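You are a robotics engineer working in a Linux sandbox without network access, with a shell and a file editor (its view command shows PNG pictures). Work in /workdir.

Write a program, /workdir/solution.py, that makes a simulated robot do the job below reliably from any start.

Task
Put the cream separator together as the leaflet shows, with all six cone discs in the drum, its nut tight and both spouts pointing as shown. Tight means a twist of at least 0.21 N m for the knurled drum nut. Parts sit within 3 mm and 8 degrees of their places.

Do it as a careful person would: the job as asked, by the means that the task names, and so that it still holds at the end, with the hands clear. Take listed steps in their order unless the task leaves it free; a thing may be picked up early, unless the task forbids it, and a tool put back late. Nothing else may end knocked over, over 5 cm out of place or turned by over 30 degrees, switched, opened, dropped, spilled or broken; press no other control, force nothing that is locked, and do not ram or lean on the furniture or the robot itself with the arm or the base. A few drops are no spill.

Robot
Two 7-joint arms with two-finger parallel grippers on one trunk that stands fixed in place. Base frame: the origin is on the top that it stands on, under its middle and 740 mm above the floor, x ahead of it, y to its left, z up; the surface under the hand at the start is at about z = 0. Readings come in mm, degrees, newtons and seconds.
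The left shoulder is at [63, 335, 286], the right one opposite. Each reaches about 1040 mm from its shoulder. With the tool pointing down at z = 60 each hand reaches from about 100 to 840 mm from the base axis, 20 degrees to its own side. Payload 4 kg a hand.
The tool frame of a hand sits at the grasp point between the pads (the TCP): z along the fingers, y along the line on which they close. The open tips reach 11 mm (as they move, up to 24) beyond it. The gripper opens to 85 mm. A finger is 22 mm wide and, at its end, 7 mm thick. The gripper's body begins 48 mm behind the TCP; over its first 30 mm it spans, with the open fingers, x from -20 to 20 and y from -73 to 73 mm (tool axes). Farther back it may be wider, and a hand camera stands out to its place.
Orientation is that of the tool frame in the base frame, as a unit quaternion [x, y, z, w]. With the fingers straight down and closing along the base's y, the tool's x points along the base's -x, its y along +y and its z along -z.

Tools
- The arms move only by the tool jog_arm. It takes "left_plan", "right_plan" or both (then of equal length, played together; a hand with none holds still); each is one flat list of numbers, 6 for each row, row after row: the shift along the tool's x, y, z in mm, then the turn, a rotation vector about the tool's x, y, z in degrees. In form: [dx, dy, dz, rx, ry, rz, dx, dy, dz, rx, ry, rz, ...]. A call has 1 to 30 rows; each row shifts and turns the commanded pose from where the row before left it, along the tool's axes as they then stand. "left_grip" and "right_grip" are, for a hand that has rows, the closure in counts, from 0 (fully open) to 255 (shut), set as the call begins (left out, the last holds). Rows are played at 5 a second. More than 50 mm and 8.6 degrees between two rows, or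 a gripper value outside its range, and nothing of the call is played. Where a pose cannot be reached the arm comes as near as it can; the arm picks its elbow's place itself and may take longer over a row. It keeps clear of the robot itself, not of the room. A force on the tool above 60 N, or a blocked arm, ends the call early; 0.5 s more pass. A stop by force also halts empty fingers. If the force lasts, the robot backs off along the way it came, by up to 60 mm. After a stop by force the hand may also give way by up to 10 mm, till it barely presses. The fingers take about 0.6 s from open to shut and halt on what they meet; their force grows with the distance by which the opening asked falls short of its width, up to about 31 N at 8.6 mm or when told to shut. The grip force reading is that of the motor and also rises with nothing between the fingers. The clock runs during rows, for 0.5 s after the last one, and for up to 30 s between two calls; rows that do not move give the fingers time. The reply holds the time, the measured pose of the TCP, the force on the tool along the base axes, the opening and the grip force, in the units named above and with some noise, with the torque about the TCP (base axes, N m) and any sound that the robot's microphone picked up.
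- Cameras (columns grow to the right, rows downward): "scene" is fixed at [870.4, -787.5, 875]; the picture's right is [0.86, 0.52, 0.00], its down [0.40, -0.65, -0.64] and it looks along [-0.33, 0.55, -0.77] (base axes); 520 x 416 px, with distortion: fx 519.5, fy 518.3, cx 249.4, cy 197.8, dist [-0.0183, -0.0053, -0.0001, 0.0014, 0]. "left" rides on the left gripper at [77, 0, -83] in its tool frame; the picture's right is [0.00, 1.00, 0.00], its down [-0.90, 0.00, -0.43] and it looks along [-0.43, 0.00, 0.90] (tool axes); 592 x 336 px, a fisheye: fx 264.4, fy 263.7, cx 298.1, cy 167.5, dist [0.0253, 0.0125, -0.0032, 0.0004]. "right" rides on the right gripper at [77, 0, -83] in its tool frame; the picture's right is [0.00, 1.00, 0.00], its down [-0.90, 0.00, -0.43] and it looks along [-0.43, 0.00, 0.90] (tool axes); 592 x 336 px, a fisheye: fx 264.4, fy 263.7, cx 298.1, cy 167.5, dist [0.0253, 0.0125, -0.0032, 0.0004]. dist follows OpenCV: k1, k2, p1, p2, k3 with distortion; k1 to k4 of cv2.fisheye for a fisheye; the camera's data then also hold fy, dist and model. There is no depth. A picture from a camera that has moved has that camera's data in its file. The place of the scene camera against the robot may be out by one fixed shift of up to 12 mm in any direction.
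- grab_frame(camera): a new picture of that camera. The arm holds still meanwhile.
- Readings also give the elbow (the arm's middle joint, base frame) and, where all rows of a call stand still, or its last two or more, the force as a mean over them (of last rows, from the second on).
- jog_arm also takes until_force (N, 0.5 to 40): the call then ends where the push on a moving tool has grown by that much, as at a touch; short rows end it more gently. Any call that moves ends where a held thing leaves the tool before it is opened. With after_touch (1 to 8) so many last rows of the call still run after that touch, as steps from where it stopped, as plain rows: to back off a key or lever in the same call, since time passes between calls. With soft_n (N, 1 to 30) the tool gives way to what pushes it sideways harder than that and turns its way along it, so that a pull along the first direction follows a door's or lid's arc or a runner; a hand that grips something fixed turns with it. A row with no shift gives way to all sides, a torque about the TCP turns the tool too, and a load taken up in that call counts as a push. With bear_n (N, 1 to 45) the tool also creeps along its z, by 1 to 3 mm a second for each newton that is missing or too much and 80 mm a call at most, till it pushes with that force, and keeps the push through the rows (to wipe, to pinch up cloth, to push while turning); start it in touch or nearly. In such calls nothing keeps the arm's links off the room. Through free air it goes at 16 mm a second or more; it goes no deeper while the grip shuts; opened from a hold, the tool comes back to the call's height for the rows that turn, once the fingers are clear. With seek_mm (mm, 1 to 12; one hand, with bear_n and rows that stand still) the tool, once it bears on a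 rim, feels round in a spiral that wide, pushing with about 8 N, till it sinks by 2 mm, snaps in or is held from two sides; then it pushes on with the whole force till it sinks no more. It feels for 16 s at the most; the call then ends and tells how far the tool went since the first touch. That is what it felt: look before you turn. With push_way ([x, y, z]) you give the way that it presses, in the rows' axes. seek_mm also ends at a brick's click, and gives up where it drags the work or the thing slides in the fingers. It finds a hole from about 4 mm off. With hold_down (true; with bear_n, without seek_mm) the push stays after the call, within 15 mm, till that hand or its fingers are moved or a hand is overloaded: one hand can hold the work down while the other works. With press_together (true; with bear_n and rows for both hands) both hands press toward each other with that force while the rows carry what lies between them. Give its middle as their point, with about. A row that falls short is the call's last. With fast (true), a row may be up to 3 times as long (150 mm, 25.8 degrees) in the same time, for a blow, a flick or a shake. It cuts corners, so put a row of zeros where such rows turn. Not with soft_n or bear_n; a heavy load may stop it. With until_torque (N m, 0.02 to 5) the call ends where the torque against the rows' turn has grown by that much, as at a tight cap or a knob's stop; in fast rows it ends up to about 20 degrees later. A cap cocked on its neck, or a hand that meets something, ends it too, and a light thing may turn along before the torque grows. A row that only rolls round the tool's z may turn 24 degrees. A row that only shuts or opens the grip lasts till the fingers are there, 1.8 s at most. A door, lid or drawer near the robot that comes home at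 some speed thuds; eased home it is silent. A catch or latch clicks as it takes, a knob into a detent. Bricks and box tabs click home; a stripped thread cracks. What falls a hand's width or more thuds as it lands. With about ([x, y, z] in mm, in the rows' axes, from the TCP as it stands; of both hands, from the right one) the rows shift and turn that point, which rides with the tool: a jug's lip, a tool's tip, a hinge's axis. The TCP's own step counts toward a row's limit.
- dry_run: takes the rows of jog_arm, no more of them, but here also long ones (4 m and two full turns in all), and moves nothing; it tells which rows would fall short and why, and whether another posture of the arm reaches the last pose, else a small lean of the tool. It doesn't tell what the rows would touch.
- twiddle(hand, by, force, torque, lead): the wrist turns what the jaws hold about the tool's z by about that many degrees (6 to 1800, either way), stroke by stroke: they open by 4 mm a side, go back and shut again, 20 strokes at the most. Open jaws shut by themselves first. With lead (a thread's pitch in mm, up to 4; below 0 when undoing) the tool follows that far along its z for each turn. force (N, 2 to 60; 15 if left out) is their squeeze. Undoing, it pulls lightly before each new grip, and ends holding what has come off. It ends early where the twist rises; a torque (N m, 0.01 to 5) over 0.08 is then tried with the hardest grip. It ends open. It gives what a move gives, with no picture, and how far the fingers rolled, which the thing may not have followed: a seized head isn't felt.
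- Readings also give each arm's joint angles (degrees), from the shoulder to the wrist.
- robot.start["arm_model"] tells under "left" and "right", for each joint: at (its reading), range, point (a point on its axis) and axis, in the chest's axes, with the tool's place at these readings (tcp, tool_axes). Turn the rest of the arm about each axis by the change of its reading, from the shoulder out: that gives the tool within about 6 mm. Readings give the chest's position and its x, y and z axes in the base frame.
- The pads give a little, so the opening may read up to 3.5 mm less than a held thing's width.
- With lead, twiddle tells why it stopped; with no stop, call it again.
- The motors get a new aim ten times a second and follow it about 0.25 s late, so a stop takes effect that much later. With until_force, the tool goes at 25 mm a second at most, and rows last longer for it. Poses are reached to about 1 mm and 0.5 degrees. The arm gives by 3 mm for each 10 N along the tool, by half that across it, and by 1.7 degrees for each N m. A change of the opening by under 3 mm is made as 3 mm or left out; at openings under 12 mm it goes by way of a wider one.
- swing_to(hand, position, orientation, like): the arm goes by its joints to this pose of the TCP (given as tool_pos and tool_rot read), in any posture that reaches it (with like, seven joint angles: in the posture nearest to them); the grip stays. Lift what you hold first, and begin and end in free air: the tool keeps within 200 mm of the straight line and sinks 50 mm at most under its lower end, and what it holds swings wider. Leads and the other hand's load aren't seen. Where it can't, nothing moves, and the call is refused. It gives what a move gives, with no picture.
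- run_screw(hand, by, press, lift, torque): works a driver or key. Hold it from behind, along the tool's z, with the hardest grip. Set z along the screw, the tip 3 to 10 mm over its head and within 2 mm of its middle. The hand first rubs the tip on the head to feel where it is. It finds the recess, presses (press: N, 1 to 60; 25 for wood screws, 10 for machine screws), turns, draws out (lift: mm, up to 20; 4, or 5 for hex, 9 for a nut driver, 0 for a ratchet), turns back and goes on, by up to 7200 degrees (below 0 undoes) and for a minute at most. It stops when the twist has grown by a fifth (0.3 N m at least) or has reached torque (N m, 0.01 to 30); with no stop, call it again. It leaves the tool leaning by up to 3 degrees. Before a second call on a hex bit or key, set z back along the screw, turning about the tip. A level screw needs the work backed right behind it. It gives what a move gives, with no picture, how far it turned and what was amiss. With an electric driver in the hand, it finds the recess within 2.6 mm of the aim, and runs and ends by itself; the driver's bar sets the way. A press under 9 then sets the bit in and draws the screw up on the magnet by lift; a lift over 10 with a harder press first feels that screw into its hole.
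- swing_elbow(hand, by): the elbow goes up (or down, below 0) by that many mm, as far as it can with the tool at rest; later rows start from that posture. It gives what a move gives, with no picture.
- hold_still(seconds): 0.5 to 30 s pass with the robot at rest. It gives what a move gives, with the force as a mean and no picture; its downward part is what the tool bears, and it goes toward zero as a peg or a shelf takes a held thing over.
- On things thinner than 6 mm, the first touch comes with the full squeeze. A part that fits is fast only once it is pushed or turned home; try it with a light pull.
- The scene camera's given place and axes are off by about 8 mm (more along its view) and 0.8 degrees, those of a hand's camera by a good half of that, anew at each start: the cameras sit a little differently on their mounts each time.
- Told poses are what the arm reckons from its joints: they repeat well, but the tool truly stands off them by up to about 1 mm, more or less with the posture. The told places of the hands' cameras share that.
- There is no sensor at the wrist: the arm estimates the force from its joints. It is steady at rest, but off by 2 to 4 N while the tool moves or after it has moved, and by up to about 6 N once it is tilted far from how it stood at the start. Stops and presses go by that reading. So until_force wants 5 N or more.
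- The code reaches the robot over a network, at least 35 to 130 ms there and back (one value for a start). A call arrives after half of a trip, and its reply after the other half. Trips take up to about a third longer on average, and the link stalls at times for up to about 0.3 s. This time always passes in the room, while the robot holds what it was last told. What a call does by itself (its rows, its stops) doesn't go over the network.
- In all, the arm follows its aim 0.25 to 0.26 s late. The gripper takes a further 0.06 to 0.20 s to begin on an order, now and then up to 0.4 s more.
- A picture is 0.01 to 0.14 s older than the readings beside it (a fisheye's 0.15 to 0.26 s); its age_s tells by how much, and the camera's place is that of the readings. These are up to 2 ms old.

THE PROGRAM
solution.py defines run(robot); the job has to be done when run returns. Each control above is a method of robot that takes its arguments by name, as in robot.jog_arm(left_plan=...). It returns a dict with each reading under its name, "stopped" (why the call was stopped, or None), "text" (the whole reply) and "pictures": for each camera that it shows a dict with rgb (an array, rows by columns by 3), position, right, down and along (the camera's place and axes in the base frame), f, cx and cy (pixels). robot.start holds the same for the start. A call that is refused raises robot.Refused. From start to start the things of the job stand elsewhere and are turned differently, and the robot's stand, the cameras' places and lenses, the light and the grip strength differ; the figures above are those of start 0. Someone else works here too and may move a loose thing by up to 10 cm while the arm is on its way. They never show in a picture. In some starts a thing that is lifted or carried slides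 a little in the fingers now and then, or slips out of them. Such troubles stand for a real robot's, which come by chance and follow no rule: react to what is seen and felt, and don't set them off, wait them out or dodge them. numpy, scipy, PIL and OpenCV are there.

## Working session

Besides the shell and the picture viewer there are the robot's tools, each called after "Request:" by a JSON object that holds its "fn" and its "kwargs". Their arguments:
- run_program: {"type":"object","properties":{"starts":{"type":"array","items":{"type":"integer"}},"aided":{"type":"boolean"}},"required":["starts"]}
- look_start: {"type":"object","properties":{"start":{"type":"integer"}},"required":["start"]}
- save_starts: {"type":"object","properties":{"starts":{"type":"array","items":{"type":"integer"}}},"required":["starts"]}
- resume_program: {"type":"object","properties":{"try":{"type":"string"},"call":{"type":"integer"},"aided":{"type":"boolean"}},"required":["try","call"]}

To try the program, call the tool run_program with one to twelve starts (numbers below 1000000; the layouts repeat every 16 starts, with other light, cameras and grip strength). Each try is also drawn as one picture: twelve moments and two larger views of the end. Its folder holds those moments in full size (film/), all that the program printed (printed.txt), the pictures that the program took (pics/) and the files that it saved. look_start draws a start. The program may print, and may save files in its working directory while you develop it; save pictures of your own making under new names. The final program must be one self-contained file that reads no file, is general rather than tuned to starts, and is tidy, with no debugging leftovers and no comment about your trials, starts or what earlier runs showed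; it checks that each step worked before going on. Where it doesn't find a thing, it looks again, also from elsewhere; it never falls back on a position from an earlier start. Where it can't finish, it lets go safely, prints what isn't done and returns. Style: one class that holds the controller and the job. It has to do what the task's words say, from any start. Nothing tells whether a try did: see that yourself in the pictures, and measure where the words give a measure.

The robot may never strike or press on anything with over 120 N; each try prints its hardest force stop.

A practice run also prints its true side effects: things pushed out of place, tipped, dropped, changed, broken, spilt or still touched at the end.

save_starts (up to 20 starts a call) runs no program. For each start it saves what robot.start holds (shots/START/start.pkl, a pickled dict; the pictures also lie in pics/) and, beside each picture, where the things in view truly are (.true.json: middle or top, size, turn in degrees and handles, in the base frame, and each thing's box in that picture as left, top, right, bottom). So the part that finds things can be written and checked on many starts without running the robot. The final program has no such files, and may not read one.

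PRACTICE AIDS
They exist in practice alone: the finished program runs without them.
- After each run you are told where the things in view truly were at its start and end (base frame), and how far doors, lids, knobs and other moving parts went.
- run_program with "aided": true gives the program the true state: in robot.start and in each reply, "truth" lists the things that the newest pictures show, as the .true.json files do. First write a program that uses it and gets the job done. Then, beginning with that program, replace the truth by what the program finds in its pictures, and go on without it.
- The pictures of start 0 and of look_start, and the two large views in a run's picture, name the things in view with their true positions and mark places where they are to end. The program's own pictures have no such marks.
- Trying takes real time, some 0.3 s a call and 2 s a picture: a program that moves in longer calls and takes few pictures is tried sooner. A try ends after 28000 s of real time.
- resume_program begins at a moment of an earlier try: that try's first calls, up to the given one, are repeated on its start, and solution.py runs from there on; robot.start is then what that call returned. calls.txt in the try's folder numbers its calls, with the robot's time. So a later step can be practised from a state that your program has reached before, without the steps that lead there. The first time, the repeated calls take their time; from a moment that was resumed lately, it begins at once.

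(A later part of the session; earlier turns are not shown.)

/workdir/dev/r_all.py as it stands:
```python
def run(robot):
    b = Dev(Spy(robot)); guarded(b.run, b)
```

View /workdir/v/a.png

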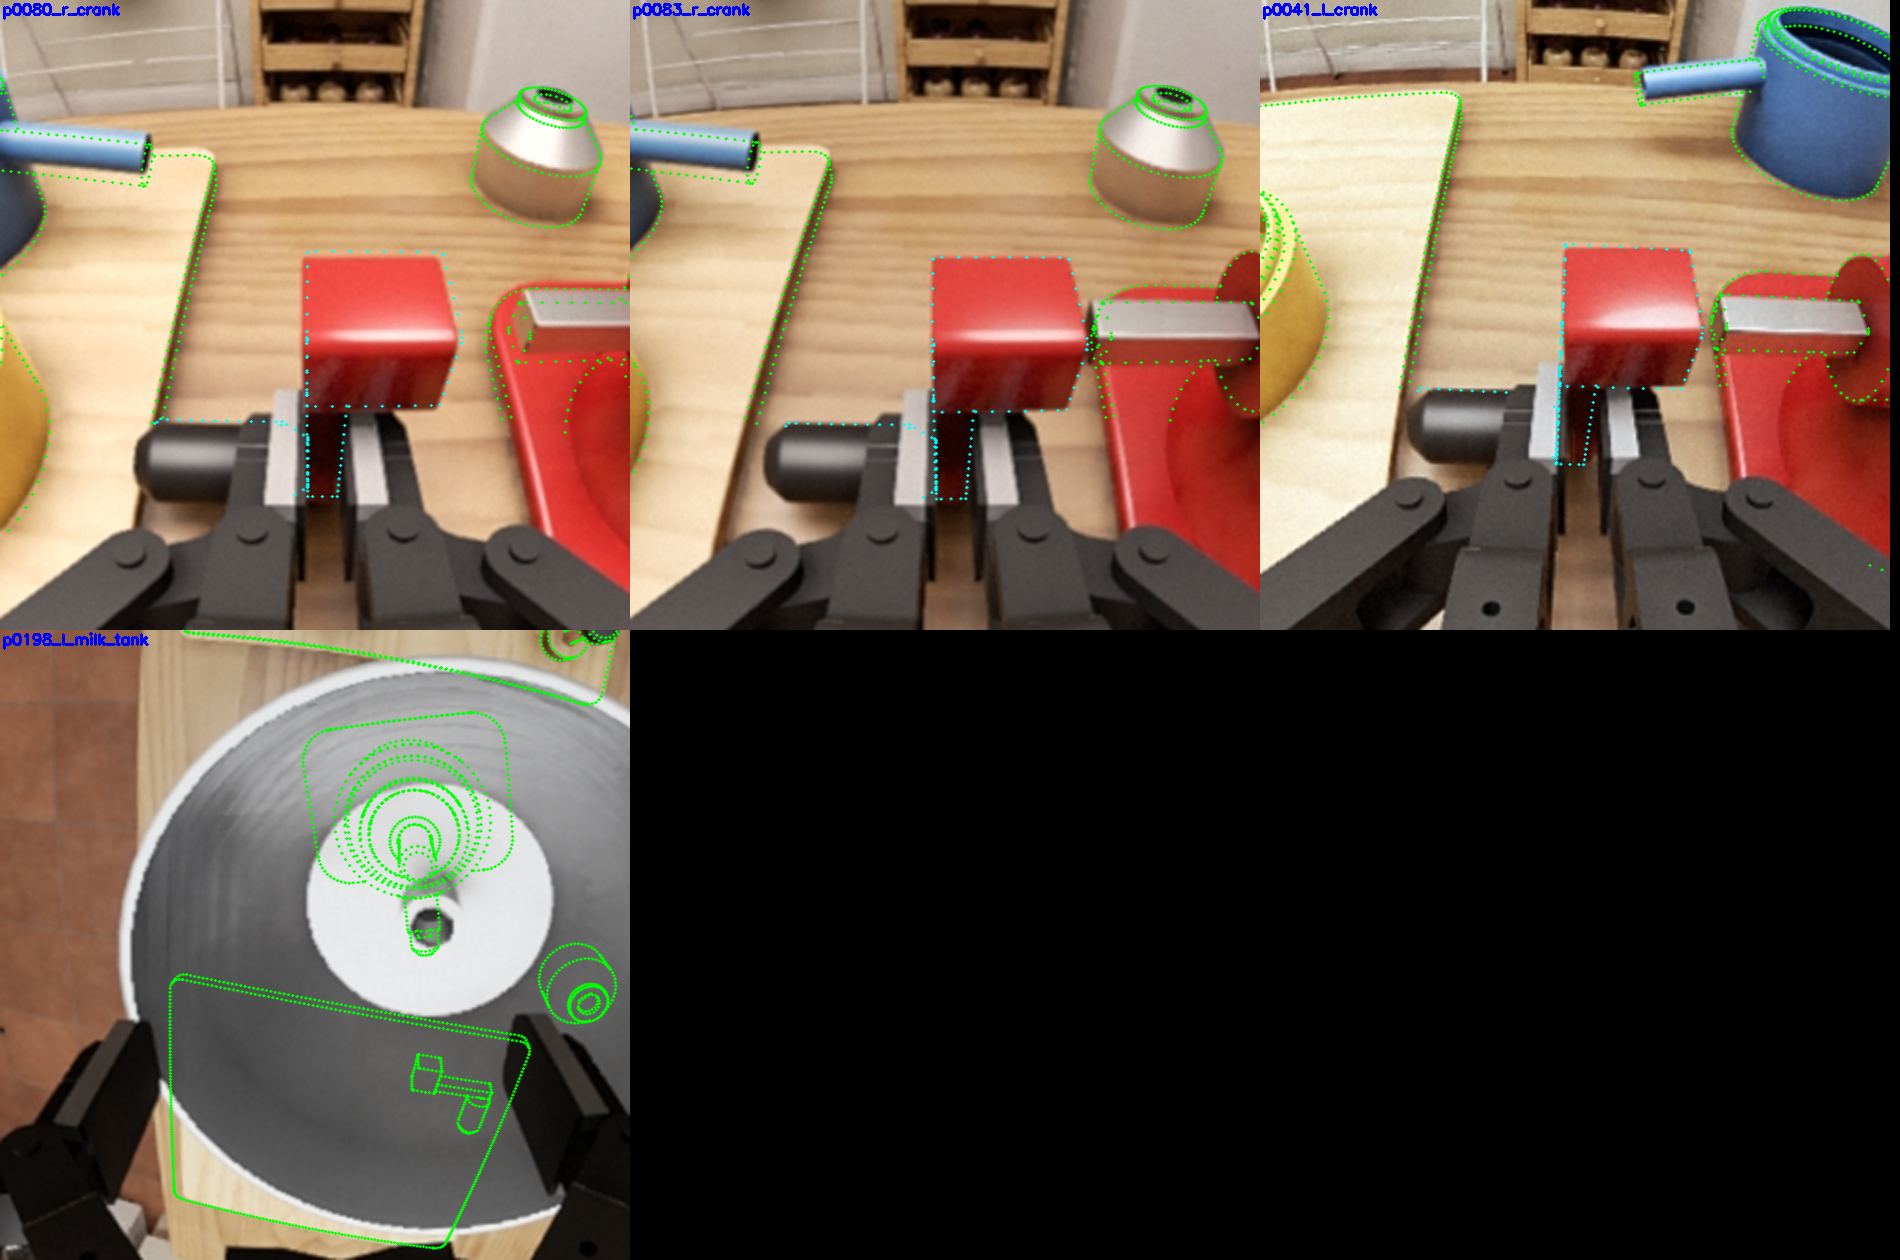

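```bash
cd /workdir/dev; wc -l p*.py x_debug.py e21.py r_all.py
```

```text
   234 p1_geom.py
    78 p2_shapes.py
   178 p3_vision.py
   269 p3b_search.py
   101 p3c_fallen.py
   151 p4_arm.py
  1154 p5_job.py
     8 pc.py
    35 prof.py
    15 pt.py
    33 pv.py
    98 x_debug.py
    27 e21.py
     2 r_all.py
  2383 total
```

```bash
cd /workdir/dev; cat p1_geom.py p2_shapes.py
```

```text
"""Assembles the cream separator from its loose parts, in the leaflet's order.

Every part is described as a few solids. The hand cameras find a part by matching the outline
of those solids to the edges in their pictures: on the table, in the hand and in its place.
Lengths are in mm, angles in degrees, poses are 4 x 4 matrices in the base frame.
"""
import contextlib
import functools
import itertools
from types import SimpleNamespace

import cv2
import numpy as np
from scipy.spatial.transform import Rotation

X, Y, Z = np.eye(3)


# ---------------------------------------------------------------------------------- geometry

def dot(a, b):
    return np.einsum('...i,...i->...', a, b)


def norm(v):
    return np.sqrt(dot(v, v))


def unit(v):
    return v / (norm(v)[..., None] + 1e-12)


def wrap(angle):
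    return (angle + 180) % 360 - 180


def heading(angle):
    return np.array([np.cos(np.radians(angle)), np.sin(np.radians(angle)), 0.0])


def bearing(v):
    return np.degrees(np.arctan2(v[1], v[0]))


def angle_between(a, b):
    return np.degrees(np.arctan2(norm(np.cross(a, b)), np.dot(a, b)))


def shift(*offset):
    pose = np.eye(4)
    pose[:3, 3] = np.ravel(offset)
    return pose


def turn(vector, about=(0, 0, 0)):
    """The turn by a rotation vector about a point."""
    pose = np.eye(4)
    pose[:3, :3] = Rotation.from_rotvec(np.array(vector, float), degrees=True).as_matrix()
    pose[:3, 3] = about - pose[:3, :3] @ about
    return pose


def rotation_vector(pose):
    return Rotation.from_matrix(pose[:3, :3]).as_rotvec(degrees=True)


def swing(a, b):
    """The rotation vector of the shortest turn that takes direction a to direction b."""
    normal = np.cross(a, b)
    if norm(normal) < 1e-9:
        normal = np.cross(a, X if abs(a[0]) < 0.9 else Y)
    return unit(normal) * angle_between(a, b)


def inverse(pose):
    return np.linalg.inv(pose)


def apply(pose, points):
    return np.asarray(points, float) @ pose[:3, :3].T + pose[:3, 3]


def tilt_of(pose):
    return angle_between(pose[:3, 2], Z)


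def grid(*ranges):
    """All offsets within these (extent, step) ranges along x, y and z."""
    axes = [np.arange(-(extent // step), extent // step + 1) * step for extent, step in ranges]
    return np.stack(np.meshgrid(*axes), -1).reshape(-1, 3).astype(float)


def pointing_down(yaw):
    """The tool's attitude with the fingers down and the camera on the side of that bearing."""
    return turn(Z * yaw) @ turn(X * 180)


# ---------------------------------------------------------------------------------- solids

def solid(paint, profile, core=(0, 0), at=(0, 0, 0), axis=Z):
    """A closed profile of (radius, height) points, swept round an axis or round a rectangle."""
    profile, core = np.array(profile, float), np.array(core, float)
    pose = shift(at) @ turn(swing(Z, unit(np.array(axis, float))))
    radius = profile[:, 0].max()
    per_quarter = int(np.clip(radius / 2, 2 if core.any() else 4, 16))
    spine, outward = [], []
    for quarter in range(4):
        corner, after = (core * np.sign(heading(90 * q + 45)[:2]) for q in (quarter, quarter + 1))
        straight = int(np.ceil(norm(after - corner) / 4))
        for k in range(per_quarter):
            spine.append(corner)
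            outward.append(heading(90 * (quarter + k / per_quarter)))
        for k in range(straight + bool(straight)):
            spine.append(corner + (after - corner) * k / straight)
            outward.append(heading(90 * (quarter + 1)))
    spine, outward = np.pad(spine, ((0, 0), (0, 1))), np.array(outward)

    def sweep(radius_height):
        r, z = np.array(radius_height).T[:, :, None, None]
        return r * outward + z * Z

    sides = np.roll(profile, -1, axis=0) - profile
    normals = unit(sides)[:, ::-1] * (1, -1)
    before = np.roll(normals, 1, axis=0)
    sharp = ((normals * before).sum(1) < 0.9) & (profile[:, 0] > 0)
    skin = [(start + side * (k + 0.5) / n, normal)
            for start, side, normal in zip(profile, sides, normals)
            for n in [int(np.ceil(norm(side) / 3.5))] for k in range(n)
            if start[0] + abs(side[0]) > 0]
    skin_points, skin_normals = np.array(skin).transpose(1, 0, 2)

    lid = grid((core[0], 3), (core[1], 3), (0, 1)) + Z * profile[:, 1].max()
    cloud = (spine + sweep(skin_points)).reshape(-1, 3)
    low = profile[:, 1].min() - 1
    section = np.zeros((int(4 * (np.ptp(profile[:, 1]) + 2)) + 1, int(4 * radius) + 6), np.uint8)
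    cv2.fillPoly(section, [np.round((profile - (0, low)) * 4).astype(np.int32)], 1)
    section = cv2.erode(section, np.ones((5, 5), np.uint8), borderType=cv2.BORDER_REPLICATE)
    return SimpleNamespace(
        paint=paint, pose=pose, profile=profile, core=core, low=low, section=section.astype(bool),
        middle=apply(pose, Z * (low + 1 + np.ptp(profile[:, 1]) / 2)),
        size=np.hypot(radius + np.hypot(*core), np.ptp(profile[:, 1]) / 2),
        creases=spine + sweep(profile[sharp]), along=np.cross(Z, outward),
        faces=np.array([sweep(before[sharp]), sweep(normals[sharp])]),
        evenly=np.arange(len(spine)) % np.clip(radius // profile[sharp, :1], 1, 4) == 0,
        skin=spine + sweep(skin_points), normals=sweep(skin_normals),
        uphill=sweep(skin_normals[:, ::-1] * (-1, 1)),
        cloud=np.vstack([cloud, (spine + sweep(profile)).reshape(-1, 3), lid[:len(lid) * core.any()]]))


def rod(paint, radius, low, high, **where):
    return solid(paint, [(0, low), (radius, low), (radius, high), (0, high)], **where)


def block(paint, half_x, half_y, low, high, rounding=0.8, **where):
    return rod(paint, rounding, low, high, core=(half_x - rounding, half_y - rounding), **where)


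def inside(piece, points):
    """Which points, in the solid's own frame, lie within it."""
    across = np.maximum(np.abs(points[..., :2]) - piece.core, 0)
    rows = np.clip((points[..., 2] - piece.low) * 4 + 0.5, 0, len(piece.section) - 1)
    columns = np.minimum(np.hypot(across[..., 0], across[..., 1]) * 4 + 0.5,
                         piece.section.shape[1] - 1)
    return piece.section[rows.astype(int), columns.astype(int)]


def hidden(points, eye, bodies):
    """Which points lie behind one of the bodies, each a shape and its pose, seen from the eye."""
    covered = np.zeros(len(points), bool)
    rays = unit(eye - points)
    for shape, pose in bodies:
        for piece in shape:
            offset = apply(pose, piece.middle) - points
            abreast = dot(offset, rays)
            half_chord = np.sqrt(np.maximum(piece.size ** 2 - dot(offset, offset) + abreast ** 2, 0))
            near = np.flatnonzero((half_chord > 0) & (abreast + half_chord > 1) & ~covered)
            if len(near):
                steps = np.linspace(np.maximum(abreast - half_chord, 1)[near],
                                    (abreast + half_chord)[near], int(piece.size) + 8).T
                march = points[near, None] + steps[..., None] * rays[near, None]
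                covered[near] = inside(piece, apply(inverse(pose @ piece.pose), march)).any(1)
    return covered


def outline(shape, pose, eye, others=()):
    """Points and directions of the creases and silhouettes that the eye sees of a shape."""
    points, directions = [], []
    for piece in shape:
        frame = pose @ piece.pose
        local = apply(inverse(frame), eye)
        sight = local - piece.creases
        facing = (dot(sight, piece.faces) > 0).any(0) & piece.evenly
        found = [piece.creases[facing]]
        along = [np.broadcast_to(piece.along, piece.creases.shape)[facing]]
        side = dot(local - piece.skin, piece.normals)
        ring, k = np.nonzero(side * np.roll(side, -1, axis=1) < 0)
        after = (k + 1) % side.shape[1]
        share = (side[ring, k] / (side[ring, k] - side[ring, after]))[:, None]
        found.append(piece.skin[ring, k] * (1 - share) + piece.skin[ring, after] * share)
        along.append(piece.uphill[ring, k])
        points.append(apply(frame, np.vstack(found)))
        directions.append(np.vstack(along) @ frame[:3, :3].T)
    points, directions = np.vstack(points), np.vstack(directions)
    seen = ~hidden(points, eye, [(shape, pose), *others])
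    return points[seen], directions[seen]


def merged(bodies):
    """Several bodies as one shape."""
    return [SimpleNamespace(**{**vars(piece), 'pose': pose @ piece.pose, 'middle': apply(pose, piece.middle)})
            for shape, pose in bodies for piece in shape]


def skin_of(shape):
    return np.vstack([apply(piece.pose, piece.cloud) for piece in shape])


def gap(shape, pose, other):
    """The farthest that a point of a shape lies apart between two poses."""
    points = skin_of(shape)[::20]
    return norm(apply(pose, points) - apply(other, points)).max()


def raised(pose, height):
    return shift(Z * height) @ pose


def surface(piece, pose, count):
    """About so many points on a solid's surface, with their normals."""
    frame = pose @ piece.pose
    points, normals = piece.skin.reshape(-1, 3), piece.normals.reshape(-1, 3)
    chosen = np.random.default_rng(0).permutation(len(points))[:count]
    return apply(frame, points[chosen]), normals[chosen] @ frame[:3, :3].T


# ---------------------------------------------------------------------------------- the parts

def cup(paint, height, floor=()):
    """The wall that both spouts and the float chamber share: a skirt below and a lip on top."""
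    return solid(paint, [(40.3, 0), (43.7, 0), (43.7, height - 6), (39.7, height - 6),
                         (39.7, height - 1), (39.2, height - 0.4), (36.2, height - 0.4),
                         (36.2, height - 10), (40.3, height - 10), *floor])


def pipe(paint, height):
    return rod(paint, 7.9, 0, 59.5, at=(42, 0, height), axis=(1, 0, -0.18))


SHAPES = {
    'stand': [block('red', 59.5, 74.8, 2.5, 10, rounding=24),
              solid('red', [(0, 10), (44.7, 10), (35.5, 22), (33.5, 28), (32.5, 38), (32.5, 93.6),
                            (46, 93.6), (46, 99.6), (39.6, 99.6), (39.6, 104.4), (37.5, 106.5),
                            (0, 106.5)]),
              rod('pale', 9.1, 106.5, 111.7), block('pale', 3.8, 3.8, 111.7, 123.3),
              rod('red', 16, 28, 50, at=(0, 0, 74.4), axis=X),
              block('pale', 4.3, 4.3, 50, 81.8, at=(0, 0, 74.4), axis=X)],
    'crank': [block('red', 10.5, 10.5, 0, 24.7, rounding=1.3),
              block('red', 25.6, 6.8, 17, 24.8, at=(36.2, 0, 0)),
              solid('black', [(0, 24.8), (6.6, 24.8), (10.7, 31.5), (10.7, 63.8), (6.7, 69),
                              (0, 69)], at=(54, 0, 0))],
    'drum bottom': [solid('pale', [(0, 0), (15, 0), (15, 8), (29, 8), (29, 16), (11, 18),
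                                   (11, 31.5), (8, 31.5), (8, 79.7), (6, 83), (0, 83)])],
    'sealing ring': [solid('black', [(24, 0), (29, 0), (29, 4), (24, 4)])],
    'cone disc': [solid('pale', [(22, 0), (24, 0), (24, 1.8), (12.6, 16), (8.6, 16), (8.6, 13.5),
                                  (11, 13.5)])],
    'drum hood': [solid('pale', [(26, 0), (29.1, 0), (29.1, 28.8), (15.6, 45.3), (15.6, 49.2),
                                  (8.6, 49.2), (8.6, 45), (12, 45), (26, 27)])],
    'drum nut': [solid('yellow', [(8.3, 0), (14.1, 0), (14.1, 12), (8.3, 12)])],
    'skim milk spout': [cup('blue', 68), pipe('blue', 43.6)],
    'cream spout': [cup('yellow', 42, [(40.3, 14), (17.9, 27), (17.9, 25), (40.3, 12)]),
                    pipe('yellow', 20)],
    'float chamber': [cup('pale', 42, [(40.3, 11.7), (26.9, 11.7), (26.9, 16.7), (23, 16.7),
                                        (23, 11.7), (0, 11.7), (0, 9), (40.3, 9)])],
    'float': [solid('red', [(0, 0), (19, 0), (22, 2.6), (22, 10.8), (5.7, 12.4), (5.7, 27),
                            (4.5, 28), (0, 28)])],
    'milk tank': [solid('pale', [(40.3, 0), (43.6, 0), (43.6, 8.6), (66.5, 43.5), (70.3, 53),
                                  (74, 85), (70.6, 85), (67.2, 54), (63.5, 44.5), (42.1, 11.7),
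                                  (0, 11.7), (0, 9), (40.3, 9)]),
                  solid('pale', [(5.8, 11.7), (10, 11.7), (10, 29), (5.8, 29)])],
    'tap': [solid('black', [(0, 74.7), (7, 74.7), (10.8, 77.7), (10.8, 90.8), (8.8, 92.8),
                            (0, 92.8)]),
            rod('pale', 4.7, 0, 74.7)],
    'plinth': [rod('wood', 26.2, -12, 0)],
    'holder': [rod('wood', 14.2, 0, 22)],
    'peg': [solid('wood', [(0, -11), (14, -11), (14, 0), (7.5, 0), (7.5, 23), (0, 23)])],
    'rack': [block('wood', 160, 125, 0, 10, rounding=12)],
    'tray': [block('wood', 165, 155, 0, 10, rounding=12)],
    'leaflet': [block('pale', 160, 210, -1, 0, at=(-93, 0, 131), axis=(131, 0, 93))],
}
ON_RACK = [('rack', np.eye(4)),
           *((kind, shift(-40, 0, 22)) for kind in ('plinth', 'sealing ring')),
           *((kind, shift(-120, 85, 10)) for kind in ('holder', 'tap')),
           *((kind, shift(x, y, 21)) for x in (40, 120) for y in (85, 0, -85)
             for kind in ('peg', 'cone disc'))]
SHAPES['full rack'] = merged((SHAPES[kind], pose) for kind, pose in ON_RACK)
BOARDS, POSTS = ('rack', 'tray'), ('plinth', 'holder', 'peg')
FIXTURES = ('stand', 'full rack', 'tray', 'leaflet')


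def tip_reach(opening):
    """How far the fingertips stand beyond the tool's centre point at this opening."""
    return np.sqrt(57.15 ** 2 - (opening / 2 - 5) ** 2) - 32.5


PAD = block('black', 11, 3.35, -36.4, 0, rounding=0.3)
KNUCKLE = block('black', 20, 18, -70, -27)


def fingers(tool, opening, piece=PAD):
    """Both pads, or both knuckles, as bodies."""
    aside = opening / 2 + piece.core[1] + piece.profile[1, 0] + (0.3 if piece is PAD else 2)
    return [([piece], tool @ shift(0, side * aside, tip_reach(opening))) for side in (-1, 1)]
```

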